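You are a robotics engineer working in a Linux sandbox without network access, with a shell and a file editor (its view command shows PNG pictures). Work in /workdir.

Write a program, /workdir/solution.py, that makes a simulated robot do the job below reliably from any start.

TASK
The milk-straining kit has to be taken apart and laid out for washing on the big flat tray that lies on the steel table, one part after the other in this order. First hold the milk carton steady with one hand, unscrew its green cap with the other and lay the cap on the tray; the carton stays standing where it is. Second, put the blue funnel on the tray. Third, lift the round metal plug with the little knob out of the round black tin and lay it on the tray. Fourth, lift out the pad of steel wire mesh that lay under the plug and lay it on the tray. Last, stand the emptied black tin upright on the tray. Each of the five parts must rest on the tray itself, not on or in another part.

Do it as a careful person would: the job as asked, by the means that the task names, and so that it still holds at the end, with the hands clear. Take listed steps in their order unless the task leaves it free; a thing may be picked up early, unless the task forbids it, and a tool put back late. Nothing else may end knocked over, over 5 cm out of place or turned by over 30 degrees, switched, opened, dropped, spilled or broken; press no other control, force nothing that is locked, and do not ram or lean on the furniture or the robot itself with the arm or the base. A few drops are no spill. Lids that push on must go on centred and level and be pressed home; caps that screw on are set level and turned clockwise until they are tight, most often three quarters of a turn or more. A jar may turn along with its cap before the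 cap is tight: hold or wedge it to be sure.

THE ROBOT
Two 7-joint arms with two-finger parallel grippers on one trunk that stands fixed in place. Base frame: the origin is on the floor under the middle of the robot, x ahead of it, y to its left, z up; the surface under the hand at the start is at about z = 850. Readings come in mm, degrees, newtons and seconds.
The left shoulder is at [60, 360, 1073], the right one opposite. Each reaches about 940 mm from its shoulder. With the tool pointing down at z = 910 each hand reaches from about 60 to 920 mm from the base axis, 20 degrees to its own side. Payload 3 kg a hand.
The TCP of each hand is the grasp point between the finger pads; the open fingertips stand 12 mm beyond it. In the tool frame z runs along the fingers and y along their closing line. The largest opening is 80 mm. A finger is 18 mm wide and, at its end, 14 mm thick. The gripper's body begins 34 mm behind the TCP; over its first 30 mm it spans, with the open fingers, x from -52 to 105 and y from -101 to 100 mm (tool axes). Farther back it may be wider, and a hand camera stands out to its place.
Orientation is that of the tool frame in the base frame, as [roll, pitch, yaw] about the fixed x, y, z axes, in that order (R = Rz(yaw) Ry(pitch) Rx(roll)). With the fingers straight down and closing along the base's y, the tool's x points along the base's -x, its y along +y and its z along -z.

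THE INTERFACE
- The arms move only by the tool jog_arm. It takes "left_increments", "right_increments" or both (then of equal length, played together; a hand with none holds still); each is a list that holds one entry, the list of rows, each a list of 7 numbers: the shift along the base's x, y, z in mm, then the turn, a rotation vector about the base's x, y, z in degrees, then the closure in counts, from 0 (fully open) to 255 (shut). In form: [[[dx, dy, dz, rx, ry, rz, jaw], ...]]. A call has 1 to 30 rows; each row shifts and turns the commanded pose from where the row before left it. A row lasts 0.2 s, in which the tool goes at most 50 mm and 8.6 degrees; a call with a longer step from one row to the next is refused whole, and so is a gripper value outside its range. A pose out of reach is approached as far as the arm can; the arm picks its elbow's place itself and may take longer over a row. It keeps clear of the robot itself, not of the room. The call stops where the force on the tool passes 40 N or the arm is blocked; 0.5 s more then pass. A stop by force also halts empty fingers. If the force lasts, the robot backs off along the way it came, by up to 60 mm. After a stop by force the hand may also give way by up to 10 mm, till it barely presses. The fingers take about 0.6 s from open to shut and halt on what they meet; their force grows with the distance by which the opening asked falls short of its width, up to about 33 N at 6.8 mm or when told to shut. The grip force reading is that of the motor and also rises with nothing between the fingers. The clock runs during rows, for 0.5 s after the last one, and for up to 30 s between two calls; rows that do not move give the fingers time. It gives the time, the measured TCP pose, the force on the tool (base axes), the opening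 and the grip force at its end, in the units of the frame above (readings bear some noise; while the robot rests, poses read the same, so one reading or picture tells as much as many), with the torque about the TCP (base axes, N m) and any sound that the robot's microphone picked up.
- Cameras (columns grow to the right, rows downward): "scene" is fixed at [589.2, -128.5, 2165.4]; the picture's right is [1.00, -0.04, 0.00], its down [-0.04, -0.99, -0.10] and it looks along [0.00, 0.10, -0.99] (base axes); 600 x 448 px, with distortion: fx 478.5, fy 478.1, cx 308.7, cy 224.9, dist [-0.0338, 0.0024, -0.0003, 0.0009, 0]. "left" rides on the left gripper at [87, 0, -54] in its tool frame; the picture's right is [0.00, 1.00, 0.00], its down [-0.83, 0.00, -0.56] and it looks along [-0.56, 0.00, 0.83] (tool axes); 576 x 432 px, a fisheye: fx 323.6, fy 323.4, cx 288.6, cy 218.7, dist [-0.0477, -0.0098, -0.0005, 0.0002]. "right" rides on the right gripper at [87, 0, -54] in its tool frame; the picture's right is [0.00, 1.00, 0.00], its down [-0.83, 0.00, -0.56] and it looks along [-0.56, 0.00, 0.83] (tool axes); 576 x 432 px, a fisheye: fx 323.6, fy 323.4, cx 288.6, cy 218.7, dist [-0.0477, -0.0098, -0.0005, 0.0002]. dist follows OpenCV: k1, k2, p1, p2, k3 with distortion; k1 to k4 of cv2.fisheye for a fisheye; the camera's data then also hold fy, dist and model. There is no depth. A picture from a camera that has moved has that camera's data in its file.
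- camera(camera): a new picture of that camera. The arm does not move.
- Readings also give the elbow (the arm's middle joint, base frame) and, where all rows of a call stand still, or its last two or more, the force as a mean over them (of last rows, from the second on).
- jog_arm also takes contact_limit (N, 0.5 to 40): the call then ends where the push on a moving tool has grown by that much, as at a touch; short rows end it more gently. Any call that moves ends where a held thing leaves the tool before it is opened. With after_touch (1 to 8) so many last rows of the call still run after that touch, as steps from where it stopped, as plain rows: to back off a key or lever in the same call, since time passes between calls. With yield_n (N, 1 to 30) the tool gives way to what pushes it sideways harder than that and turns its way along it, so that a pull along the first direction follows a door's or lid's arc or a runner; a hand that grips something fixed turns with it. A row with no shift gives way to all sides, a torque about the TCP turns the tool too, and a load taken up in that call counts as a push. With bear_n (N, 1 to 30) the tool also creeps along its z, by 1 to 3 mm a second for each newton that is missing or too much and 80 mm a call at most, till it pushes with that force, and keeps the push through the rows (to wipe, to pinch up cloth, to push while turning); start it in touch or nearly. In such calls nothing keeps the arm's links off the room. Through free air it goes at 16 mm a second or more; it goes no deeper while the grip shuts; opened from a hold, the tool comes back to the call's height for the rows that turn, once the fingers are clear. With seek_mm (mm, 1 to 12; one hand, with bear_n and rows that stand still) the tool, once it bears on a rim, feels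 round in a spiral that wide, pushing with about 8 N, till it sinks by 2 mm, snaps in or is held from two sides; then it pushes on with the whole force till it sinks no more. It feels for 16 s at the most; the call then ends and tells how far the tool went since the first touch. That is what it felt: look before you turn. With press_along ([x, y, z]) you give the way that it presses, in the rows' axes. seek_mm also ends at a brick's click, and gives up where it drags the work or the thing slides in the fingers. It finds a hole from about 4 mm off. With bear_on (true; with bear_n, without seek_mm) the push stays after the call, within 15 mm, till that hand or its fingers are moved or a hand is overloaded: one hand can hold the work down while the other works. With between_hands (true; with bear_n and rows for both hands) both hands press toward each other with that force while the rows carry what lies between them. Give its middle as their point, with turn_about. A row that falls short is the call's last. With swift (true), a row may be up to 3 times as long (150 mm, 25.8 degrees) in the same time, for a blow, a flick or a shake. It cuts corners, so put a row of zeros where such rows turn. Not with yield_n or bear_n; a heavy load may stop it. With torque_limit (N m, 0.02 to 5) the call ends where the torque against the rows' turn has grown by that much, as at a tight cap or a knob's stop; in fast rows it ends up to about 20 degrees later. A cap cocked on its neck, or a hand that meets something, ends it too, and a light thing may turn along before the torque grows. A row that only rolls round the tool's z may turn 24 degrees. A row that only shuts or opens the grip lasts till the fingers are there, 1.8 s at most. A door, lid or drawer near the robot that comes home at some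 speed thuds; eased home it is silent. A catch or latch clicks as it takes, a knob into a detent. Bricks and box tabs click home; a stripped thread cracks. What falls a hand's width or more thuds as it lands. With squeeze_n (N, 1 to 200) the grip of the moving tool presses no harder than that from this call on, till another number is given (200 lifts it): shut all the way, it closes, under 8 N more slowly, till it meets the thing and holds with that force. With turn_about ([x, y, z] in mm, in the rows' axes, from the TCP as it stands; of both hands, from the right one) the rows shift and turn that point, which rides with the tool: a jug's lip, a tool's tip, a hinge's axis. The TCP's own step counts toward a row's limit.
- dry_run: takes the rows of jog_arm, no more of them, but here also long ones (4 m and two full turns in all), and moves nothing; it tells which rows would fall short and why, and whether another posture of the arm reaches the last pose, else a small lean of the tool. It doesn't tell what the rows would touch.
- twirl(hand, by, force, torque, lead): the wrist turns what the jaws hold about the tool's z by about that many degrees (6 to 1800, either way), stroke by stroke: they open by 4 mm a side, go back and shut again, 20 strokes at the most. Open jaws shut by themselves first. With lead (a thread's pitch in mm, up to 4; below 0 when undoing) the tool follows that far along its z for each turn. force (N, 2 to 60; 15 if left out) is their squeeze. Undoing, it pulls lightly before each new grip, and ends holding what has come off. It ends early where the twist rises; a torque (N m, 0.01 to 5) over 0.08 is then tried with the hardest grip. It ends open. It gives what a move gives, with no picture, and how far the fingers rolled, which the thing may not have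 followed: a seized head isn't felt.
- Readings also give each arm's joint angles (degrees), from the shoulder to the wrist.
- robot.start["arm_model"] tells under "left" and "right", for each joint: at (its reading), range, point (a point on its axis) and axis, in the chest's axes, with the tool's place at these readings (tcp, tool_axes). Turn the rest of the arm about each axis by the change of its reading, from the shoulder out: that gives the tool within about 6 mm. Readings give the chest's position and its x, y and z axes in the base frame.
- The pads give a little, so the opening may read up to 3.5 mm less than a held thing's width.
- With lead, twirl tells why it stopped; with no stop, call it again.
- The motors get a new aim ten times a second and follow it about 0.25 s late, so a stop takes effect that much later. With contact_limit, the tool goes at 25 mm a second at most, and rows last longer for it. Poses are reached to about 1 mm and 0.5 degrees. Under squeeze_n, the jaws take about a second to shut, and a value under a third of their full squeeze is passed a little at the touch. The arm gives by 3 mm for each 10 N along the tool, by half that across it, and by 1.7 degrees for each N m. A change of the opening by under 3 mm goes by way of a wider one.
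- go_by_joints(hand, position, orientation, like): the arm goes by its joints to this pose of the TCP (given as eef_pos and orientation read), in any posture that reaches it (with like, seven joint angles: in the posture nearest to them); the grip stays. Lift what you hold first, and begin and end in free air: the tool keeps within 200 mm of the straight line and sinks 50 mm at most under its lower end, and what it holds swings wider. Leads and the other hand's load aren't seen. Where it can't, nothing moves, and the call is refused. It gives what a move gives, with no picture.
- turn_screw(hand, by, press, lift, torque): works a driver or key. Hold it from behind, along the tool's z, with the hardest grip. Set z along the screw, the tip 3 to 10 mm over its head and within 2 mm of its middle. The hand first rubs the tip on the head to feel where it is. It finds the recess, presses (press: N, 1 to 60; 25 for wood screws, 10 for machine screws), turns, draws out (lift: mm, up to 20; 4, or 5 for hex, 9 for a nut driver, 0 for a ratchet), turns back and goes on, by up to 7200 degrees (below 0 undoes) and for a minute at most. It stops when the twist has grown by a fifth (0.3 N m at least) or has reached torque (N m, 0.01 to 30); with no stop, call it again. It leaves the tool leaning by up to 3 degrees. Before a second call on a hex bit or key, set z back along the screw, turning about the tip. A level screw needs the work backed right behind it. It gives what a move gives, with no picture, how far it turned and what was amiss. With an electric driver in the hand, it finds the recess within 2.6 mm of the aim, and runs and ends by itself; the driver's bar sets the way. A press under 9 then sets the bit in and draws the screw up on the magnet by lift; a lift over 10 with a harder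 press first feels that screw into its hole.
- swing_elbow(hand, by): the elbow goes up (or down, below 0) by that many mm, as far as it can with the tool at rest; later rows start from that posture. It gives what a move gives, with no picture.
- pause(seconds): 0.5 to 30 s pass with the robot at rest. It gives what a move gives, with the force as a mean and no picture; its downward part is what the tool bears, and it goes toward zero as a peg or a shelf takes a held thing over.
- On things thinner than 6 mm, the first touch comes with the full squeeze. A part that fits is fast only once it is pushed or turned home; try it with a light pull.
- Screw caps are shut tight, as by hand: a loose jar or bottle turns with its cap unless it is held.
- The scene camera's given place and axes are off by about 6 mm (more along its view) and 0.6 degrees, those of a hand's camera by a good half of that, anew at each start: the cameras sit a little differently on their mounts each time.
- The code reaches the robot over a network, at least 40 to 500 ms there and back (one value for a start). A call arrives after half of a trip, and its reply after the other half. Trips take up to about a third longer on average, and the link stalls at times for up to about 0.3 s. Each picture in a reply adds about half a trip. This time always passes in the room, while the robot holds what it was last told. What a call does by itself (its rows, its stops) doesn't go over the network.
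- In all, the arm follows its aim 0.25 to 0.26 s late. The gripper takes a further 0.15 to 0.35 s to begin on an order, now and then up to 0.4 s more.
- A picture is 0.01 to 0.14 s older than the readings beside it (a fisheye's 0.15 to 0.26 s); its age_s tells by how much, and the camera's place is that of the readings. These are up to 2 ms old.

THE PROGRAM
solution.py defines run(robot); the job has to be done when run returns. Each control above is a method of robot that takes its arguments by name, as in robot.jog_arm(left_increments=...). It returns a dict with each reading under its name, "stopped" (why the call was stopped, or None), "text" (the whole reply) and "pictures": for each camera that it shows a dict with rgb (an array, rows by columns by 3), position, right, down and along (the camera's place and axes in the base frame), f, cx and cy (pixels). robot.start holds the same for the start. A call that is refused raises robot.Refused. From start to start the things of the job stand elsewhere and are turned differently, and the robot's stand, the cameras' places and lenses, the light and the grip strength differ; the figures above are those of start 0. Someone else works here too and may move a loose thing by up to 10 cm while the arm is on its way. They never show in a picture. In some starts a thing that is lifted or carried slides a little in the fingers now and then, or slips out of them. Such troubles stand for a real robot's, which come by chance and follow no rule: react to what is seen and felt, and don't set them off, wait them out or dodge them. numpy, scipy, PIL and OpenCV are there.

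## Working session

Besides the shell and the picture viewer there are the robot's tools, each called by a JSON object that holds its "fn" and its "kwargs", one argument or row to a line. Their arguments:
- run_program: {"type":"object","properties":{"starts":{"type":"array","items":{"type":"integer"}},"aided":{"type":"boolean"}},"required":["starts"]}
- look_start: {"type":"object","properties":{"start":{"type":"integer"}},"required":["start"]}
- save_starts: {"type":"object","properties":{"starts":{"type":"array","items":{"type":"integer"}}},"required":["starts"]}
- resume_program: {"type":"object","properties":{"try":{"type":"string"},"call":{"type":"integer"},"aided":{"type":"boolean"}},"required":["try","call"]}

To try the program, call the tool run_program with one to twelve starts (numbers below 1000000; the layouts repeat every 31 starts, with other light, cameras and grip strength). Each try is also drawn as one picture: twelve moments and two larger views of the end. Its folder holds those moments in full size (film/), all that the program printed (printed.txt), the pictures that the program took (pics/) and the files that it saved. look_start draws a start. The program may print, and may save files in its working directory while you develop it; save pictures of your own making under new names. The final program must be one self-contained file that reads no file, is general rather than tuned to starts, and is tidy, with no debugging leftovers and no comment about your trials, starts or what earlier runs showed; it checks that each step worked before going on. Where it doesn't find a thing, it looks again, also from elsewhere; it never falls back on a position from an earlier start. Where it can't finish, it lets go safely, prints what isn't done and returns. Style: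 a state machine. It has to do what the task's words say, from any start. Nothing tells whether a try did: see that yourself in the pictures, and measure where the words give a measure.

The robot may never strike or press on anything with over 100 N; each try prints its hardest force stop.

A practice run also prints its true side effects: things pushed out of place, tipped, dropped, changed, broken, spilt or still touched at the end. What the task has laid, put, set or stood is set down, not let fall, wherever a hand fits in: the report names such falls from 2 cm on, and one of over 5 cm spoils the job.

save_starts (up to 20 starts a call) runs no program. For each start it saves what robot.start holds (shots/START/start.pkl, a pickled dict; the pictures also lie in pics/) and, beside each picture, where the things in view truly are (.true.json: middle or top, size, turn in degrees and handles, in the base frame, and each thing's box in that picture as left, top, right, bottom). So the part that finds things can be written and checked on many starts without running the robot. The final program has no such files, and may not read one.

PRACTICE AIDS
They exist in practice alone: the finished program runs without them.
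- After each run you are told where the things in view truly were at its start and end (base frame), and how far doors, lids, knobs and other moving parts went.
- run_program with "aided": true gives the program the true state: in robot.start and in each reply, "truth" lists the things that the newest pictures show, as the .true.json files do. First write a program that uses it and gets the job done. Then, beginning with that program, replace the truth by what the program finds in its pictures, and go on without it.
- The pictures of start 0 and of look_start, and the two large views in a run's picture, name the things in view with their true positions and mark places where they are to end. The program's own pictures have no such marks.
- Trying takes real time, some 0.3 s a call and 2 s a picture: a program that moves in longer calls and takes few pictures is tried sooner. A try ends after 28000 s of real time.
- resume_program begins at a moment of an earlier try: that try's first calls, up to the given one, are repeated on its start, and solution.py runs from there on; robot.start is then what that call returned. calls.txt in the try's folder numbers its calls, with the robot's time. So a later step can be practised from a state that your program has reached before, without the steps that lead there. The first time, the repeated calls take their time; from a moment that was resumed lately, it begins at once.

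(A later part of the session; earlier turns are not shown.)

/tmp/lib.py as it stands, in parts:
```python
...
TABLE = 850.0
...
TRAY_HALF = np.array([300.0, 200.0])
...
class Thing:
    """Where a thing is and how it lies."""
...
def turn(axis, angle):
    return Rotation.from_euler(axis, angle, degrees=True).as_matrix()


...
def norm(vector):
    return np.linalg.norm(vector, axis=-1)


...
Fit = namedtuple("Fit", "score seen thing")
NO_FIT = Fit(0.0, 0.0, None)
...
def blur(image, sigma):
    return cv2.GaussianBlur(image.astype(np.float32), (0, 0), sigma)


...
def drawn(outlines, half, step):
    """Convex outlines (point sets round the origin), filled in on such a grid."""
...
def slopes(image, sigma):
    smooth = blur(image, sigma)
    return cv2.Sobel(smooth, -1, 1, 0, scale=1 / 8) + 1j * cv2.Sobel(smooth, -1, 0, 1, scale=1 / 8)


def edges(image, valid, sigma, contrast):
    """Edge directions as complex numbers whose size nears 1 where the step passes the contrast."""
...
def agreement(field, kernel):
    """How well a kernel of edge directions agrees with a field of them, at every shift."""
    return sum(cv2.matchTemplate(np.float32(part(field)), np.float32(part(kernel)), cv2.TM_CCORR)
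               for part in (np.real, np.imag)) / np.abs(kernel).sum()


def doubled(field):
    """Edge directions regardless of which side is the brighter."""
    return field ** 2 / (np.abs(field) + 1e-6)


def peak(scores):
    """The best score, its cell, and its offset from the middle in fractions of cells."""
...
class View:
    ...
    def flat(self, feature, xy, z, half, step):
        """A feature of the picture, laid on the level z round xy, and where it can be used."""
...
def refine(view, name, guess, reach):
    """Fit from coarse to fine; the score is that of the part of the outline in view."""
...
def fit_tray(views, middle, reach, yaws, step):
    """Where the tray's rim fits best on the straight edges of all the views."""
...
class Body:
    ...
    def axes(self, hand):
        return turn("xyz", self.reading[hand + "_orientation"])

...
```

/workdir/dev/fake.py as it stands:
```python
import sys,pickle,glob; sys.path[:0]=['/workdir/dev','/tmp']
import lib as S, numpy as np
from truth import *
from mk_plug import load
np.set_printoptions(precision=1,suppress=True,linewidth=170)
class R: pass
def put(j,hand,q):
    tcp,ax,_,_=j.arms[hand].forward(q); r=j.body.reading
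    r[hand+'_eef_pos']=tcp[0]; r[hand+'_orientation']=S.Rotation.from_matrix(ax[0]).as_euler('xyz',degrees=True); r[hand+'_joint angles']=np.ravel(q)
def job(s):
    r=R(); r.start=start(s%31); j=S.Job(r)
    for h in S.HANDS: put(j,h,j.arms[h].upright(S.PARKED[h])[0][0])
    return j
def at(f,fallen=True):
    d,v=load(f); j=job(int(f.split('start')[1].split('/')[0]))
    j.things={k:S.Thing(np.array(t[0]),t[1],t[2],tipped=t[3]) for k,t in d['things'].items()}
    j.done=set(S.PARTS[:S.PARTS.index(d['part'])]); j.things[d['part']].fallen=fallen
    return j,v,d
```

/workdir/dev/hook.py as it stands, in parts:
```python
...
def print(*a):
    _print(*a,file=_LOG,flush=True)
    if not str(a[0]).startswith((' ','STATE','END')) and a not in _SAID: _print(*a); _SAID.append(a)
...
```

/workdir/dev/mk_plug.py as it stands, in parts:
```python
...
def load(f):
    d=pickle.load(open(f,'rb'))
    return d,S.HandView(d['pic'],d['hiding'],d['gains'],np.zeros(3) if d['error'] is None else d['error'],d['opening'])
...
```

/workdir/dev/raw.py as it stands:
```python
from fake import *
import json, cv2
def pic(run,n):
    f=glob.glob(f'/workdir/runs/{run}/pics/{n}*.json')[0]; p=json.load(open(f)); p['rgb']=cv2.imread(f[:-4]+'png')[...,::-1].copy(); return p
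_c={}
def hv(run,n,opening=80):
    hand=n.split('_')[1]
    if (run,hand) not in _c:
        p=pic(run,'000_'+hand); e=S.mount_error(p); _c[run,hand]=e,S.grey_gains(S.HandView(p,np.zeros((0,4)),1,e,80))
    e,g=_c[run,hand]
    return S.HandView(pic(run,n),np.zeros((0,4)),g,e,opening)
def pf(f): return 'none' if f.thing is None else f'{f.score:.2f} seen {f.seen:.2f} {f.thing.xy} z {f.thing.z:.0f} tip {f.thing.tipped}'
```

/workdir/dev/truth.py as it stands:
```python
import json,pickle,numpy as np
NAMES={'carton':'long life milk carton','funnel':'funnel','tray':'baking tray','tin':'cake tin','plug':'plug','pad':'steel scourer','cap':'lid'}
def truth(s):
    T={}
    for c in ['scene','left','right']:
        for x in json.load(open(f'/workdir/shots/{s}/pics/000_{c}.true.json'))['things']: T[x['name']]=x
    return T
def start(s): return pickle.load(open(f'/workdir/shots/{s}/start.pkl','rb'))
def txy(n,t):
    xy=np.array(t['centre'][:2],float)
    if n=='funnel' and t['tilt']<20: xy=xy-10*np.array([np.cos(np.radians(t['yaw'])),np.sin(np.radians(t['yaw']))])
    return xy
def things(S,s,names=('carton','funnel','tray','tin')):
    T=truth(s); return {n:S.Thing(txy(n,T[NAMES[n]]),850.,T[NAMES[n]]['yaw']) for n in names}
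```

View /workdir/runs/035_start69/film.png

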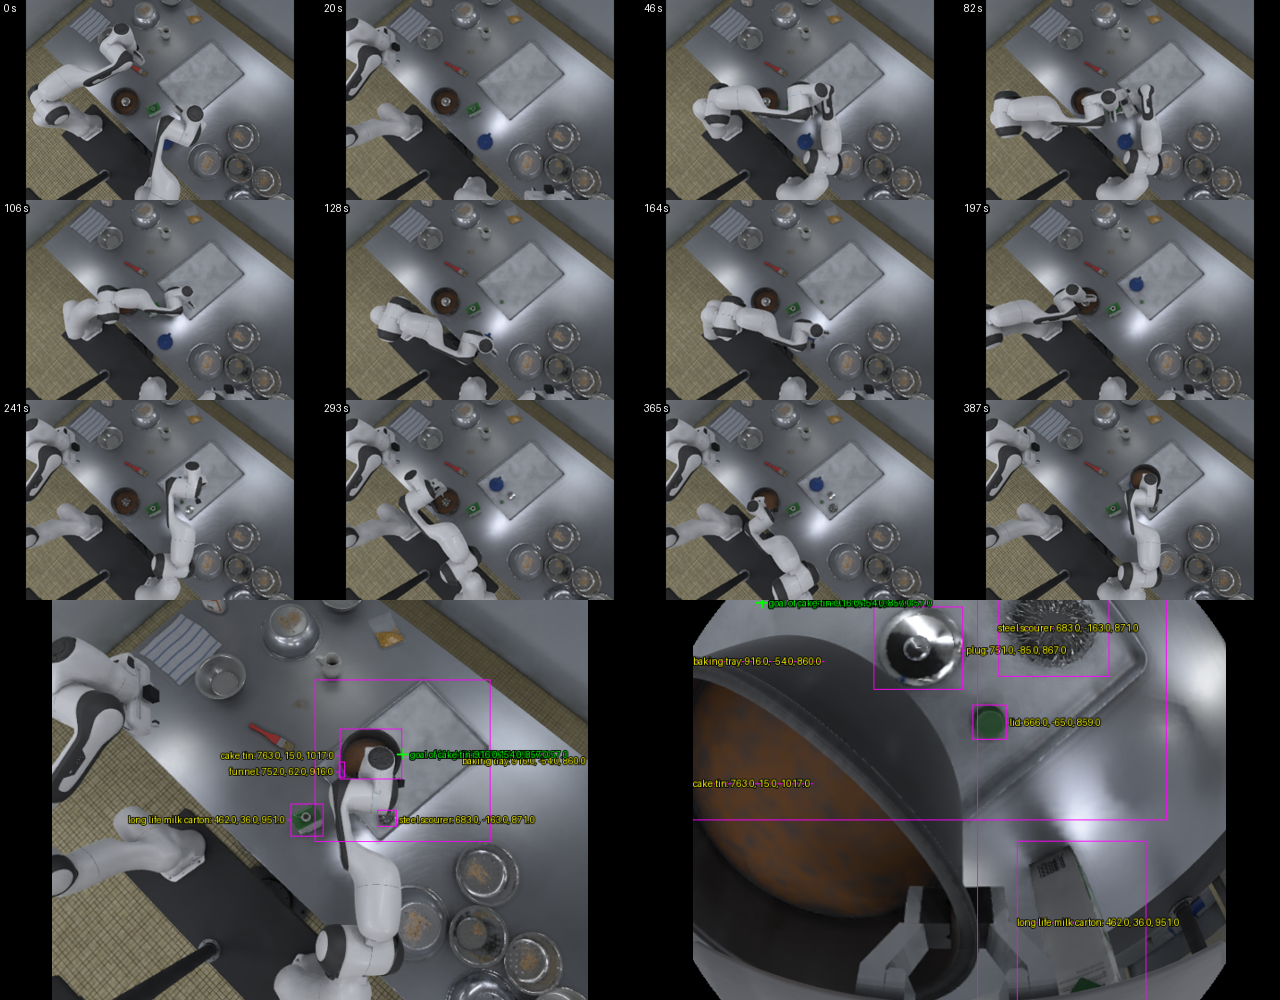

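```bash
cd /workdir && grep -n "STATE place tin" -A16 runs/026_start50/log.txt | cut -c1-175 | head -40; grep -h "see tray" runs/0{23,26,32,34}_start*/log.txt | awk '{$1=$2="";print}' | sed 's/.*err//' | tr '\n' ';'
cd dev; cat > t_pf.py <<'E'
from raw import *
T=lambda x,y:S.Thing(np.array([x,y],float),S.FLOOR)
oc=np.clip
def spy(a,*k):
    if isinstance(a,list) and len(a)==3: print('   gaps,grain,colour',np.round(a,2)*100)
    return oc(a,*k)
np.clip=spy
for r,n,xy in (('033_start60','174_left',(770,50)),('033_start60','169_left',(760,50)),('033_start60','171_right',(766,50)),('033_start69','121_right',(660,-150)),('033_start69','142_right',(751,-85)),('033_start69','144_right',(751,-85))):
    print(r,n,pf(S.refine(hv(r,n),'plug',T(*xy),20)))
    print('  empty',pf(S.refine(hv(r,n),'plug',T(xy[0]+(70 if '69' in r else 60),xy[1]+(0 if '69' in r else 50)),12)))
E
python3 t_pf.py
```

```text
369:STATE place tin cpu 37
370-  179 t=379.5 jog1 r [ 428.3  155.  1025. ] F [-0.1  0.1  0.1] w 0.0 31.5 q [ 44  17  12 103  -4  61 -53] DROP: the held thing left the tool 
371-place (tin): the part slipped from the right hand
372-STATE recover tin cpu 37
373-  180 t=380.3 jog1 r [ 428.4  155.  1025. ] F [ 1.   0.  -0.2] w 0.0 31.1 q [ 44  17  12 103  -4  61 -53]  
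374-  181 t=381.7 jog1 r [ 428.3  155.  1025. ] F [-0.1 -0.2  1. ] w 43.9 0.0 q [ 44  17  12 103  -4  61 -53]  
375-  182 t=382.9 jog3 r [ 427.4  154.2 1060.7] F [ 0.  -0.3 -0.1] w 43.9 0.0 q [ 43  15  12 100  -4  65 -54]  
376-STATE pick tin cpu 37
377-  183 t=386.3 jog10 r [ 470.3  230.8 1120.1] F [-0.2 -0.4  0.7] w 80.0 0.1 q [ 52  36  13  61 -25  89 -75]  
378-FELL tin [441.0, 189.0, 887.0] yaw -92.0 tilt 0
379-       fit carton 0.43 seen 0.39 z 850 err [-11.1 -15.1]
380-       fit tin 0.78 seen 1.00 z 850 err [ 0.5 -0.7]
381-       fit tin 0.06 seen 1.00 z 850 err [67.  32.8]
382-     see tin 0.78 seen 1.00 [441.5 188.3] z 850 yaw 0.0  err [ 0.5 -0.7] 
383-pick (tin): the tin was not where it had been
384-STATE recover tin cpu 38
385-STATE pick tin cpu 38
--
402:STATE place tin cpu 40
403-   TRUTH moved funnel [641.0, -76.0, 916.0] -> [728.0, -156.0, 915.0] yaw -155.0 tilt 0
404-   TRUTH moved tray [865.0, -79.0, 860.0] -> [945.0, -158.0, 860.0] yaw -156.0 tilt 0
405-   TRUTH moved plug [820.0, -216.0, 867.0] -> [898.0, -294.0, 867.0] yaw -122.0 tilt 0
406-   TRUTH moved cap [747.0, 42.0, 859.0] -> [829.0, -35.0, 859.0] yaw -78.0 tilt 180
407-  193 t=408.8 jog29 r [ 794.2 -115.4  942.1] F [-1.   0.5 13.5] w 4.7 39.8 q [  15   51    6   59   -5   70 -105]  
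408-place (tin): the right arm fell short
409-STATE recover tin cpu 40
410-  194 t=409.6 jog1 r [ 794.2 -115.4  942.1] F [-2.  -0.4 14.7] w 4.7 39.9 q [  15   51    6   59   -5   70 -105]  
411-  195 t=410.6 jog2 r [ 794.5 -115.6  945.8] F [-0.2 -0.4 -0.3] w 4.6 40.2 q [  15   51    6   60   -5   69 -105]  
412-recover (tin): the right arm fell short
413-STATE recover tin cpu 40
414-  196 t=411.4 jog1 r [ 794.5 -115.4  946.2] F [-0.1  0.3  0.3] w 4.6 39.9 q [  15   50    6   60   -5   69 -105]  
415-  197 t=412.4 jog2 r [ 794.6 -115.9  961.7] F [-0.2 -1.4  0.3] w 4.7 39.7 q [  15   50    6   59   -5   71 -105]  
416:STATE place tin cpu 40
417-  198 t=414.6 jog6 r [ 793.9 -115.8  942.2] F [-2.2 -1.8 14. ] w 5.0 39.9 q [  15   51    6   60   -5   70 -105]  
418-place (tin): the right arm fell short
419-STATE recover tin cpu 41
420-  199 t=415.4 jog1 r [ 793.9 -115.8  942.1] F [-3.8 -3.5 16. ] w 5.0 39.8 q [  15   51    6   60   -5   70 -105]  
421-  200 t=416.4 jog2 r [ 794.  -114.6  945.7] F [ 0.  -0.1  0.3] w 4.9 40.5 q [  15   51    6   60   -5   69 -105]  
422-recover (tin): the right arm fell short
423-STATE recover tin cpu 41
 [11.6 -9.7] -0.5; [ 1.6 -3.8] 0.0; [-6.5 -4.7] 0.0; [-1.7 4.8] -0.5; [-1.4 -2.9] 0.0; [3.1 0. ] 0.5; [-11.6 -11.9] -1.0; [-2.5 -3. ] -0.5; [ 2.3 -1.2] 0.0; [0.9 2.2] 0.5; [-2.5 -2. ] 0.0; [-25.5 -0.7] 0.0; [ 2.5 -2.7] -0.5; [-0.8 -3.1] -0.5; [-0.6 -4. ] 0.0; [4.5 5.8] 0.0; [2.7 0.1] -1.0; [-11.6 11.8] 0.5; [ 4.6 -5. ] 0.0; [-0.9 -4.3] 0.0; [ -1.1 -13.8] 0.0; [ 3.6 -9.5] 0.0; [5. 1.] -0.5; [ 5.3 -4.9] 1.5;   gaps,grain,colour [22.  3. -8.]
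033_start60 174_left 0.33 seen 1.00 [771.4  49.8] z 854 tip 0.0
   gaps,grain,colour [ 17. -93.  -8.]
  empty 0.09 seen 1.00 [808.8  98.8] z 854 tip 0.0
   gaps,grain,colour [24. 69. -8.]
033_start60 169_left 0.15 seen 1.00 [754.6  50.5] z 854 tip 0.0
   gaps,grain,colour [ 16. -90.  -8.]
  empty 0.11 seen 1.00 [813.4 104.9] z 854 tip 0.0
   gaps,grain,colour [18. 27. -8.]
033_start60 171_right 0.09 seen 1.00 [766.4  46.7] z 854 tip 0.0
   gaps,grain,colour [ 12. -90.  -8.]
  empty 0.11 seen 0.81 [825.   98.1] z 854 tip 0.0
   gaps,grain,colour [ 16. -36.  -8.]
033_start69 121_right 0.40 seen 1.00 [ 662.4 -150.5] z 854 tip 0.0
   gaps,grain,colour [  5. -98.  -8.]
  empty 0.04 seen 1.00 [ 733.  -138.2] z 854 tip 0.0
   gaps,grain,colour [ 13. -16.  -8.]
033_start69 142_right 0.38 seen 1.00 [753.2 -85.9] z 854 tip 0.0
   gaps,grain,colour [   6. -100.   -8.]
  empty 0.03 seen 1.00 [825.2 -92.5] z 854 tip 0.0
   gaps,grain,colour [12. -1. -8.]
033_start69 144_right 0.41 seen 1.00 [753.5 -85.7] z 854 tip 0.0
   gaps,grain,colour [  5. -99.  -8.]
  empty 0.03 seen 1.00 [ 821.2 -100.7] z 854 tip 0.0
```

```bash
cd /workdir/dev && cat > t_tray.py <<'E'
from fake import *
rng=np.random.default_rng(0); out=[]
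for f in sorted(glob.glob('/workdir/runs/0[23][0-9]_start*/v*_pick_*.pkl')):
    try: d,v=load(f)
    except Exception as e: continue
    t=d['truth'].get('tray')
    if not t: continue
    c=np.array(t['centre'][:2],float); aim=v.eye[:2]+v.axes[2,:2]/-v.axes[2,2]*(v.eye[2]-850)
    if S.norm(v.eye[:2]-c)>230 or v.eye[2]<1190: continue
    g=S.fit_tray([v],c+rng.uniform(-20,20,2),32,t['yaw']+rng.uniform(-1,1)+np.arange(-3,3.1,0.5),4)
    e=g.thing.xy-c; out.append([v.eye[2],S.norm(v.eye[:2]-c),g.score,*e,g.thing.yaw-t['yaw']])
    if len(out)>=70: break
o=np.array(out); np.set_printoptions(precision=2)
print(o[np.argsort(-S.norm(o[:,3:5]))][:14]); print(len(o),np.percentile(S.norm(o[:,3:5]),[50,90]),np.percentile(abs(o[:,5]),[50,90]),np.percentile(o[:,2],[0,10,50]))
E
time python3 t_tray.py
```

```text
[[1197.96  222.4     0.33    8.81   17.09    1.6 ]
 [1198.75  228.94    0.32    8.28   16.4     2.08]
 [1197.16  149.49    0.41    8.43   16.01    1.9 ]
 [1197.66  125.66    0.39    3.04   17.13    0.75]
 [1199.94  206.63    0.26  -15.31   -7.08    0.62]
 [1197.09  155.43    0.4     7.6   -14.22   -0.01]
 [1275.33  166.53    0.44   10.28  -12.05   -0.04]
 [1199.49  213.48    0.32   -5.12   14.7     1.57]
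 [1200.09  212.7     0.17   14.77    2.75    1.5 ]
 [1197.36  152.02    0.38    9.77   11.34    0.96]
 [1197.29  172.57    0.4     8.    -12.22   -0.23]
 [1198.5   163.65    0.4     6.95  -12.67   -0.07]
 [1200.08  139.75    0.39   13.79   -4.03    0.34]
 [1199.07  139.11    0.4    14.22   -0.67    1.35]]
70 [10.74 15.59] [0.36 1.58] [0.17 0.33 0.41]
real	0m11.258s
user	0m6.556s
sys	0m0.557s
```

```bash
cd /workdir/dev && cat > t_tray2.py <<'E'
from fake import *
import cv2
seen=set(); T=[]
for f in sorted(glob.glob('/workdir/runs/0[23][0-9]_start*/v*_pick_*.pkl')):
    run=f.split('/')[3]
    if run in seen: continue
    d,v=load(f); t=d['truth'].get('tray')
    if not t: continue
    c=np.array(t['centre'][:2],float)
    if S.norm(v.eye[:2]-c)>200 or v.eye[2]<1190: continue
    seen.add(run)
    im,valid=v.flat(np.asarray,c,870,380,1)
    M=cv2.getRotationMatrix2D((380,380),t['yaw'],1); im=cv2.warpAffine(np.clip(im*valid[...,None]*1.3,0,255).astype(np.uint8),M,(761,761))[150:611,50:711,::-1].copy()
    for x in (30,630):
        for y in (30,430): cv2.drawMarker(im,(x,y),(0,0,255),cv2.MARKER_CROSS,24)
    for p in ((330,30),(330,430),(30,230),(630,230)): cv2.drawMarker(im,p,(0,0,255),cv2.MARKER_CROSS,10)
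    T.append(im)
    if len(T)==6: break
print(t)
cv2.imwrite('/workdir/view/a.png',np.vstack([np.hstack(T[i:i+2]) for i in (0,2,4)]))
E
python3 t_tray2.py
```

```text
{'name': 'baking tray', 'centre': [872.0, 0.0, 860.0], 'size': [600.0, 400.0, 20.0], 'yaw': 14.0, 'tilt': 0, 'foot_top_z': [850.0, 870.0]}
```

View /workdir/view/a.png

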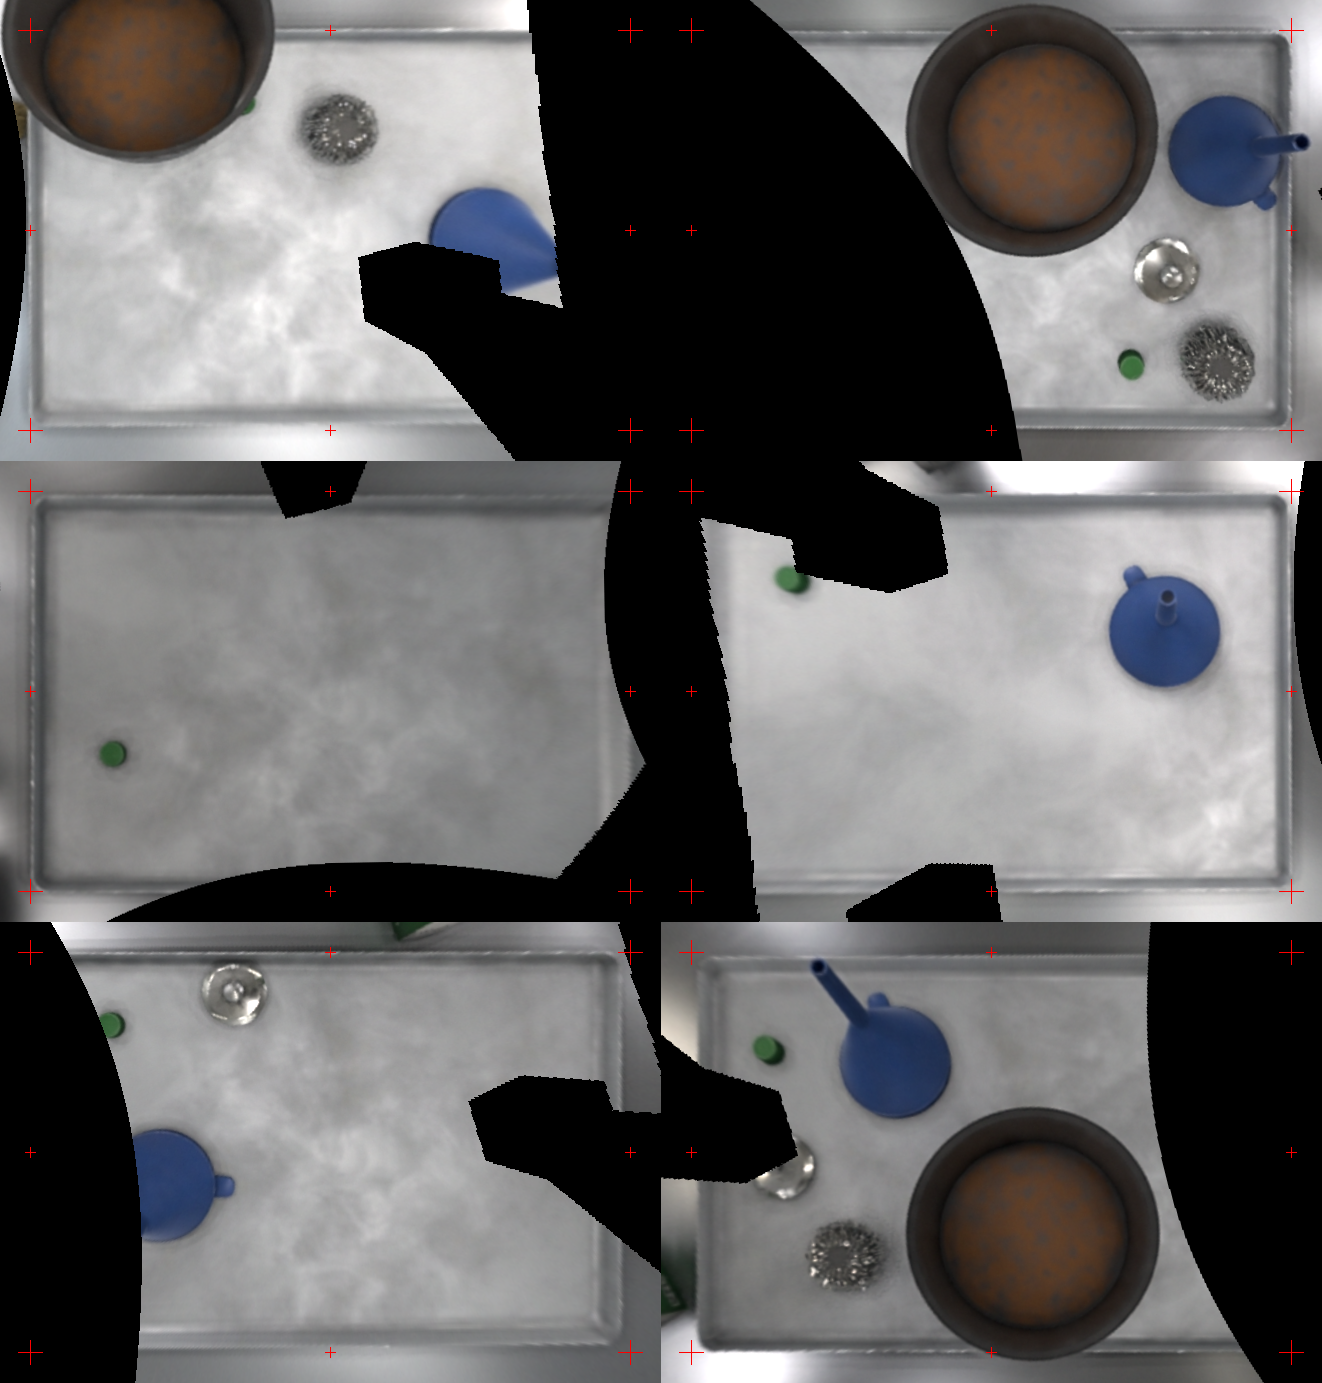

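```bash
cd /workdir/dev && cat > t_tray3.py <<'E'
from fake import *
from lib import *
def ft(views, middle, reach, yaws, step, inset, sig, level, contrast=0.06):
    size = norm(TRAY_HALF) + 10
    field, weight = 0, 0
    for view in views:
        light, valid = view.flat(lightness, middle, level, size + reach, step / 2)
        directions, usable = edges(light, valid, 1.2, contrast)
        field, weight = field + doubled(directions), weight + usable
    field = field / np.maximum(weight, 1)
    field = (blur(field.real, sig) + 1j * blur(field.imag, sig))[::2, ::2]
    corners = (TRAY_HALF - inset) * [(1, 1), (1, -1), (-1, -1), (-1, 1)]
    best = NO_FIT
    for yaw in yaws:
        kernel = doubled(slopes(drawn([corners @ turn("z", yaw)[:2, :2].T], size, step), 0.9))
        score, _, offset = peak(agreement(field, kernel))
        if score > best.score:
            best = Fit(score, 1.0, Thing(middle + offset * step, TABLE, yaw))
    return best
near=[]; far=[]; cnt=Counter()
for f in sorted(glob.glob('/workdir/runs/0[23][0-9]_start*/v*_pick_*.pkl')):
    run=f.split('/')[3]
    if cnt[run]>=2: continue
    d,v=load(f); t=d['truth'].get('tray')
    if not t: continue
    c=np.array(t['centre'][:2],float)
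    if S.norm(v.eye[:2]-c)>200 or v.eye[2]<1190: continue
    cnt[run]+=1; near.append(([v],c,t['yaw']))
for r in sorted(glob.glob('/workdir/runs/0[123][0-9]_start*'))[::-1]:
    fs=sorted(glob.glob(r+'/v*_survey_*.pkl'))[-2:]
    s=r.split('start')[1]
    if len(fs)<2 or cnt[s] or len(far)>=50: continue
    try: L=[load(f) for f in fs]
    except Exception: continue
    cnt[s]=1; t=L[-1][0]['truth']['tray']; far.append(([l[1] for l in L],np.array(t['centre'][:2],float),t['yaw']))
np.set_printoptions(precision=2)
for par in eval(sys.argv[1]):
    line=str(par)
    for name,cases in (('near',near),('far',far)):
        rng=np.random.default_rng(0); o=[]
        for vs,c,yaw in cases:
            g=ft(vs,c+rng.uniform(-12,12,2),32,yaw+rng.uniform(-1,1)+np.arange(-3,3.1,0.5),4,*par)
            o.append([g.score,norm(g.thing.xy-c),abs(g.thing.yaw-yaw)])
        o=np.array(o); line+=f' | {name} {len(o)} xy {np.percentile(o[:,1],[50,90,100])} yaw {np.percentile(o[:,2],[50,90,100])} sc {np.percentile(o[:,0],[0,50])}'
    print(line,flush=True)
E
time python3 t_tray3.py "[(4,1.5,866),(8,2.5,866),(8,3.5,866),(10,3.5,862),(6,3,862),(8,4,860)]"
```

```text
(4, 1.5, 866) | near 38 xy [ 7.91 13.95 18.37] yaw [0.42 1.62 2.09] sc [0.24 0.41] | far 50 xy [ 5.07 13.45 25.6 ] yaw [0.38 1.07 1.68] sc [0.49 0.61]
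(8, 2.5, 866) | near 38 xy [ 7.12 11.58 15.06] yaw [0.36 1.51 2.27] sc [0.23 0.41] | far 50 xy [ 7.57 16.62 19.98] yaw [0.38 0.91 1.72] sc [0.47 0.58]
(8, 3.5, 866) | near 38 xy [ 5.61  8.87 10.12] yaw [0.36 1.29 2.27] sc [0.22 0.39] | far 50 xy [ 7.08 14.81 19.69] yaw [0.33 0.91 1.75] sc [0.46 0.55]
(10, 3.5, 862) | near 38 xy [ 5.24  7.79 11.4 ] yaw [0.54 1.58 2.66] sc [0.23 0.41] | far 50 xy [ 9.48 17.08 26.89] yaw [0.35 0.91 1.52] sc [0.44 0.55]
(6, 3, 862) | near 38 xy [ 7.17 10.24 11.17] yaw [0.51 1.38 2.77] sc [0.22 0.4 ] | far 50 xy [ 5.98 12.33 19.67] yaw [0.39 1.   2.22] sc [0.46 0.56]
(8, 4, 860) | near 38 xy [5.14 7.13 9.63] yaw [0.36 1.48 2.27] sc [0.22 0.4 ] | far 50 xy [ 6.88 13.08 22.09] yaw [0.35 0.93 1.5 ] sc [0.44 0.54]
real	0m51.147s
user	0m43.762s
sys	0m5.018s
```

```bash
cd /workdir/dev && sed -e 's/field + doubled(directions)/field + directions/; s/kernel = doubled(slopes(\(.*\), 0.9))/kernel = slopes(\1, 0.9)/' t_tray3.py > t_tray4.py && grep -n "kernel =\|field + " t_tray4.py && python3 t_tray4.py "[(6,1.5,854),(10,1.5,854),(12,1.5,854),(14,1.5,854),(10,2.5,854),(10,1.5,854,0.12),(12,1.5,858,0.12)]"
```

```text
9:        field, weight = field + directions, weight + usable
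15:        kernel = slopes(drawn([corners @ turn("z", yaw)[:2, :2].T], size, step), 0.9)
(6, 1.5, 854) | near 38 xy [12.85 16.61 25.62] yaw [0.76 2.45 3.4 ] sc [0.14 0.3 ] | far 50 xy [18.73 28.33 33.29] yaw [0.6  1.46 2.53] sc [0.24 0.37]
(10, 1.5, 854) | near 38 xy [ 7.03  8.43 14.04] yaw [0.47 1.03 2.66] sc [0.23 0.4 ] | far 50 xy [ 4.24 25.1  29.69] yaw [0.42 0.87 1.34] sc [0.32 0.48]
(12, 1.5, 854) | near 38 xy [5.03 7.41 8.21] yaw [0.29 0.75 1.27] sc [0.25 0.42] | far 50 xy [ 3.64 25.52 35.08] yaw [0.29 0.85 1.03] sc [0.37 0.53]
(14, 1.5, 854) | near 38 xy [4.4  7.07 9.2 ] yaw [0.46 0.8  1.04] sc [0.26 0.41] | far 50 xy [ 4.05 25.57 38.82] yaw [0.36 0.73 0.91] sc [0.41 0.53]
(10, 2.5, 854) | near 38 xy [ 7.09  9.61 13.07] yaw [0.56 1.06 2.66] sc [0.19 0.35] | far 50 xy [ 4.61 25.21 29.8 ] yaw [0.4  0.87 1.3 ] sc [0.29 0.42]
(10, 1.5, 854, 0.12) | near 38 xy [ 6.46  7.75 13.58] yaw [0.44 0.9  1.1 ] sc [0.18 0.32] | far 50 xy [ 4.01 25.14 29.89] yaw [0.37 0.82 1.25] sc [0.25 0.39]
(12, 1.5, 858, 0.12) | near 38 xy [ 4.53  8.57 13.69] yaw [0.45 0.97 1.16] sc [0.17 0.32] | far 50 xy [ 4.76 22.36 33.55] yaw [0.29 0.84 1.03] sc [0.27 0.42]
```

```bash
cd /workdir/dev && python3 - <<'E'
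s=open('t_tray3.py').read()
s=s.replace("cnt[run]+=1; near.append(([v],c,t['yaw']))","""cnt[run]+=1; L=[load(g) for g in sorted(glob.glob('/workdir/runs/'+run+'/v*_survey_*.pkl'))[-2:]]
    if L and norm(np.subtract(L[-1][0]['truth']['tray']['centre'][:2],c))<3: near.append(([v],c,t['yaw'])); far.append(([v]+[l[1] for l in L],c,t['yaw']))""")
s=s.replace("len(far)>=50","True")
open('t_tray5.py','w').write(s)
E
python3 t_tray5.py "[(8,4,860),(6,4,860),(8,3,860),(10,4,860),(8,4,864)]"
```

```text
(8, 4, 860) | near 38 xy [5.14 7.13 9.63] yaw [0.36 1.48 2.27] sc [0.22 0.4 ] | far 38 xy [ 4.47  9.92 13.19] yaw [0.2  0.6  1.27] sc [0.48 0.55]
(6, 4, 860) | near 38 xy [5.39 7.74 8.53] yaw [0.56 1.36 2.77] sc [0.22 0.4 ] | far 38 xy [ 4.59  7.99 10.81] yaw [0.44 0.77 1.47] sc [0.48 0.54]
(8, 3, 860) | near 38 xy [5.95 8.43 9.91] yaw [0.34 1.21 2.27] sc [0.23 0.42] | far 38 xy [ 5.13 11.44 16.38] yaw [0.23 0.74 1.27] sc [0.5  0.56]
(10, 4, 860) | near 38 xy [4.33 7.83 9.13] yaw [0.54 1.03 2.77] sc [0.22 0.4 ] | far 38 xy [ 4.15  9.83 15.22] yaw [0.43 0.7  0.82] sc [0.48 0.54]
(8, 4, 864) | near 38 xy [ 4.77  6.76 10.04] yaw [0.36 1.12 2.27] sc [0.22 0.4 ] | far 38 xy [ 4.11  8.74 10.14] yaw [0.26 0.63 1.28] sc [0.48 0.54]
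```

```bash
cd /workdir && cat > solution.py <<'E'
import numpy as np
def run(robot):
    def show(tag,r):
        c=robot.camera(camera='scene'); t={t['name']:t for t in c['truth']}
        print(tag,r['right_eef_pos'],'F',r.get('right_mean force'),'M',r['right_moment'],'w',r['right_grip_width'],[(k[:6],t[k]['centre'],t[k]['tilt']) for k in ('cake tin','funnel') if k in t],(r['stopped'] or '')[:50])
    def go(d,n,**k): return robot.jog_arm(right_increments=[[[*(np.array(d)/n).tolist(),0,0,0,255]]*n+[[0]*6+[255]]*3],**k)
    show('up35',go([0,0,35],2)); show('up70',go([0,0,35],2)); show('wait',go([0,0,0],8))
    show('move',go([110,-110,0],6)); show('down',go([0,0,-100],5))
    for s in (22,16,12,9,7):
        r=go([0,0,0],4,squeeze_n=s); show(f'sq{s}',r)
        if r['right_grip_width']<1 or np.hypot(*r['right_moment'][:2])<0.26: break
    show('firm',go([0,0,0],4,squeeze_n=200)); show('up',go([0,0,60],4)); robot.camera(camera='right'); show('up',go([0,0,40],4))
    for i in range(4):
        r=go([0,0,-54],27,contact_limit=6); show('set',r)
        if r['stopped']: break
    show('open',robot.jog_arm(right_increments=[[[0]*6+[115]]])); show('wait',robot.pause(seconds=1))
E
```

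```text
(no output)
```

{"fn": "resume_program", "kwargs": {
  "try": "033_start69",
  "call": 156,
  "aided": true
}}

```text
start 69: the program ran to its end; ended at 450 s after 35 calls; force stops 0; side effects: cake tin is still touched; picture: runs/036_start69/film.png
truly, at the start (base frame, mm): long life milk carton middle [462.0, 36.0, 951.0], turned 160.0 degrees; funnel middle [362.0, -173.0, 912.0], turned 13.0 degrees; baking tray middle [916.0, -54.0, 860.0], turned 172.0 degrees; plug middle [370.0, 250.0, 902.0], turned -90.0 degrees; steel scourer middle [370.0, 250.0, 871.0], turned -90.0 degrees; cake tin middle [370.0, 250.0, 887.0], turned -90.0 degrees; lid middle [462.0, 36.0, 1051.0], turned 160.0 degrees; pastry brush middle [620.0, 400.0, 855.0], turned -78.0 degrees
truly, at the end (base frame, mm): long life milk carton middle [462.0, 36.0, 951.0], turned 160.0 degrees; funnel middle [752.0, 62.0, 916.0], turned 15.0 degrees; baking tray middle [916.0, -54.0, 860.0], turned 172.0 degrees; steel scourer middle [683.0, -163.0, 871.0], turned -95.0 degrees; cake tin middle [850.0, -128.0, 895.0], turned -106.0 degrees; lid middle [666.0, -65.0, 859.0], turned 20.0 degrees; large deep steel bowl middle [767.0, -574.0, 878.0], turned -90.0 degrees
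cake t', [762.0, 13.0, 1085.0], 1), ('funnel', [752.0, 62.0, 916.0], 0)] 
wait [684.4, -44.8, 1113.3] F [-0.04, -0.12, -4.05] M [-0.23, 0.3, 0.01] w 4.2 [('cake t', [762.0, 13.0, 1085.0], 1), ('funnel', [752.0, 62.0, 916.0], 0)] 
move [793.2, -155.3, 1111.2] F [-0.05, -0.58, -3.78] M [-0.2, 0.32, 0.02] w 4.2 [('cake t', [871.0, -97.0, 1083.0], 1), ('funnel', [752.0, 62.0, 916.0], 0)] 
down [794.9, -154.1, 1013.0] F [-0.08, 0.03, -3.96] M [-0.19, 0.27, 0.01] w 4.2 [('cake t', [873.0, -96.0, 984.0], 1), ('funnel', [752.0, 62.0, 916.0], 0)] 
sq22 [795.0, -153.7, 1013.3] F [-0.09, 0.24, -3.98] M [-0.25, 0.32, 0.02] w 4.4 [('cake t', [873.0, -95.0, 983.0], 2), ('funnel', [752.0, 62.0, 916.0], 0)] 
sq16 [795.3, -154.4, 1013.3] F [0.18, -0.02, -4.03] M [-0.2, 0.27, 0.02] w 9.7 [('cake t', [862.0, -104.0, 953.0], 20), ('funnel', [752.0, 62.0, 916.0], 0)] 
sq12 [796.2, -153.2, 1015.4] F [-0.04, -0.1, -2.88] M [-0.08, 0.04, -0.02] w 0.0 [('cake t', [865.0, -109.0, 895.0], 2), ('funnel', [752.0, 62.0, 916.0], 0)] stopped in row 6 (right hand): the held thing left
firm [795.3, -153.9, 1014.4] F [-0.04, 0.04, 0.05] M [-0.02, -0.01, 0.02] w 0.0 [('cake t', [865.0, -109.0, 895.0], 2), ('funnel', [752.0, 62.0, 916.0], 0)] 
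up [795.0, -153.7, 1075.3] F [-0.16, -0.26, 0.26] M [0.01, 0.0, 0.02] w 0.0 [('cake t', [865.0, -109.0, 895.0], 2), ('funnel', [752.0, 62.0, 916.0], 0)] 
up [795.5, -153.6, 1115.0] F [-0.04, -0.21, 0.3] M [0.03, 0.01, 0.0] w 0.0 [('cake t', [865.0, -109.0, 895.0], 2), ('funnel', [752.0, 62.0, 916.0], 0)] 
set [795.0, -153.4, 1060.9] F [-0.07, 0.16, -0.07] M [0.02, -0.02, -0.01] w 0.0 [('cake t', [865.0, -109.0, 895.0], 2), ('funnel', [752.0, 62.0, 916.0], 0)] 
set [795.6, -154.1, 1006.9] F [0.26, 0.31, 0.19] M [0.03, -0.02, -0.03] w 0.0 [('cake t', [865.0, -109.0, 895.0], 2), ('funnel', [752.0, 62.0, 916.0], 0)] 
set [795.2, -153.8, 952.9] F [0.01, -0.19, 0.2] M [0.01, 0.0, 0.01] w 0.0 [('cake t', [865.0, -109.0, 895.0], 2), ('funnel', [752.0, 62.0, 916.0], 0)] 
set [795.2, -154.4, 942.0] F None M [0.02, 0.0, 0.03] w 0.0 [('cake t', [865.0, -110.0, 895.0], 2), ('funnel', [752.0, 62.0, 916.0], 0)] stopped in row 9 (right hand): the force on the to
open [795.2, -153.8, 941.7] F [0.39, 0.63, 1.0] M [0.04, -0.02, -0.04] w 44.0 [('cake t', [850.0, -128.0, 896.0], 3), ('funnel', [752.0, 62.0, 916.0], 0)] 
wait [795.3, -154.0, 942.0] F [1.04, 0.52, 0.61] M [-0.01, 0.06, 0.02] w 44.0 [('cake t', [850.0, -128.0, 895.0], 2), ('funnel', [752.0, 62.0, 916.0], 0)]
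```

```bash
cd /workdir && sed -n 385,403p runs/026_start50/log.txt | cut -c1-175; tail -22 runs/026_start50/log.txt | cut -c1-175; ls runs/026_start50/film runs/026_start50/*.pkl | tail -22 | tr '\n' ' '
```

```text
STATE pick tin cpu 38
  185 t=389.2 jog6 r [ 388.9  226.6 1123.8] F [ 0.2  0.8 -0.8] w 80.0 0.0 q [ 53  24  16  79 -24  82 -72]  
       fit carton 0.41 seen 0.55 z 850 err [ -3.1 -11.1]
       fit tin 0.79 seen 1.00 z 850 err [1.1 0.4]
       fit tin 0.79 seen 1.00 z 850 err [1.1 0.4]
     see tin 0.79 seen 1.00 [442.1 189.4] z 850 yaw 0.0  err [1.1 0.4] 
STATE hover tin cpu 39
  187 t=393.8 jog16 r [342.8 197.7 962.7] F [0.1 0.  0.3] w 80.0 0.1 q [ 54  20  10 108  -4  52 -19]  
       fit tin 0.63 seen 0.53 z 850 err [-1.6  2.3]
       fit tin 0.63 seen 0.53 z 850 err [-1.6  2.3]
     see tin 0.63 seen 0.53 [439.4 191.3] z 850 yaw 0.0  err [-1.6  2.3] 
STATE grasp tin cpu 40
  189 t=395.6 jog5 r [341.2 197.5 953.4] F [ 0.1 -0.4 -0.2] w 44.0 0.2 q [ 54  21  10 109  -5  51 -19]  
  190 t=399.2 jog15 r [342.6 197.8 897.8] F [-0.2 -0.1 -0.6] w 44.0 0.0 q [ 54  26  10 110  -6  44 -18]  
   TRUTH moved tin [441.0, 189.0, 887.0] -> [439.0, 184.0, 887.0] yaw -95.0 tilt 0
  191 t=400.6 jog1 r [342.6 197.8 898. ] F [-0.8 -0.5  2.3] w 2.9 39.9 q [ 54  26  10 110  -6  44 -18]  
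  192 t=402.0 jog4 r [342.5 198.1 922.8] F [ 1.4 -1.  -3.5] w 2.9 39.9 q [ 53  24  10 110  -5  47 -18]  
STATE place tin cpu 40
   TRUTH moved funnel [641.0, -76.0, 916.0] -> [728.0, -156.0, 915.0] yaw -155.0 tilt 0
  212 t=430.5 jog1 r [ 793.6 -114.8  942.4] F [ 0.  -1.8 13. ] w 4.6 39.9 q [  15   51    7   59   -6   70 -105]  ['stops so far: 1, the hardest at 40 N']
  213 t=431.5 jog2 r [ 793.8 -114.2  947.2] F [-0.8 -0.6  0.7] w 4.5 40.0 q [  14   51    7   60   -6   70 -105]  ['stops so far: 1, the hardest at 40 N']
recover (tin): the right arm fell short
STATE recover tin cpu 42
  214 t=432.3 jog1 r [ 793.9 -114.4  947.4] F [ 1.1 -0.3 -0.5] w 4.5 40.0 q [  14   51    7   60   -5   70 -105]  ['stops so far: 1, the hardest at 40 N']
  215 t=433.3 jog2 r [ 793.2 -114.6  963.2] F [ 0.1 -2.   0. ] w 4.5 40.0 q [  14   50    7   58   -5   72 -105]  ['stops so far: 1, the hardest at 40 N']
STATE place tin cpu 42
  216 t=435.5 jog6 r [ 792.7 -114.1  944.3] F [-3.3 -1.6 14.3] w 4.9 39.6 q [  14   51    7   59   -6   70 -105]  ['stops so far: 1, the hardest at 40 N']
place (tin): the right arm fell short
STATE recover tin cpu 42
  217 t=436.3 jog1 r [ 792.7 -114.3  944.3] F [-2.6 -0.3 19.9] w 4.8 39.8 q [  14   51    7   59   -6   70 -105]  ['stops so far: 1, the hardest at 40 N']
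  218 t=437.3 jog2 r [ 792.8 -115.2  945.9] F [-0.7  0.5  0.4] w 4.8 39.7 q [  14   51    7   60   -6   69 -105]  ['stops so far: 1, the hardest at 40 N']
recover (tin): the right arm fell short
STATE give_up tin cpu 43
  219 t=438.6 jog14 r [ 792.9 -115.2  944.8] F [-0.4  0.   0.3] w 4.8 40.4 q [  14   51    7   60   -6   70 -105] stopped in row 3 (right hand): the force on the tool changed 
  220 t=440.0 jog7 r [ 793.4 -115.3  944.7] F [-0.3  0.   0.5] w 4.8 39.9 q [  14   51    7   60   -6   70 -105] stopped in row 4 (right hand): the force on the tool changed b
  221 t=441.0 jog2 r [ 792.2 -115.6  944.6] F [-0.6  0.4  1.1] w 4.8 40.2 q [  14   51    7   60   -6   69 -105]  ['stops so far: 1, the hardest at 40 N']
  222 t=442.4 jog1 r [ 792.2 -115.6  944.6] F [0.3 0.3 0.6] w 43.6 0.0 q [  14   51    7   60   -6   69 -105]  ['stops so far: 1, the hardest at 40 N']
  223 t=443.8 jog4 r [ 793.2 -115.5  994.6] F [-0.5  0.1  0.3] w 43.6 0.1 q [  14   49    8   56   -6   76 -105]  ['stops so far: 1, the hardest at 40 N']
  224 t=448.9 jog22 r [ 380.9 -519.6 1300.1] F [-0.2  0.  -0.7] w 43.6 0.0 q [-14 -37 -12 121   3  91 -64]  ['stops so far: 1, the hardest at 40 N']
Not laid on the tray: tin
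END {'plug', 'pad', 'funnel', 'cap'}
runs/026_start50/v156_r_pick_pad.pkl runs/026_start50/v158_r_hover_pad.pkl runs/026_start50/v169_r_confirm_pad.pkl runs/026_start50/v171_r_pick_tin.pkl runs/026_start50/v173_r_hover_tin.pkl runs/026_start50/v184_r_pick_tin.pkl runs/026_start50/v186_r_pick_tin.pkl runs/026_start50/v188_r_hover_tin.pkl  runs/026_start50/film: 00_0s.png 01_20s.png 02_46s.png 03_81s.png 04_107s.png 05_129s.png 06_164s.png 07_202s.png 08_250s.png 09_300s.png 10_369s.png 11_449s.png 
```

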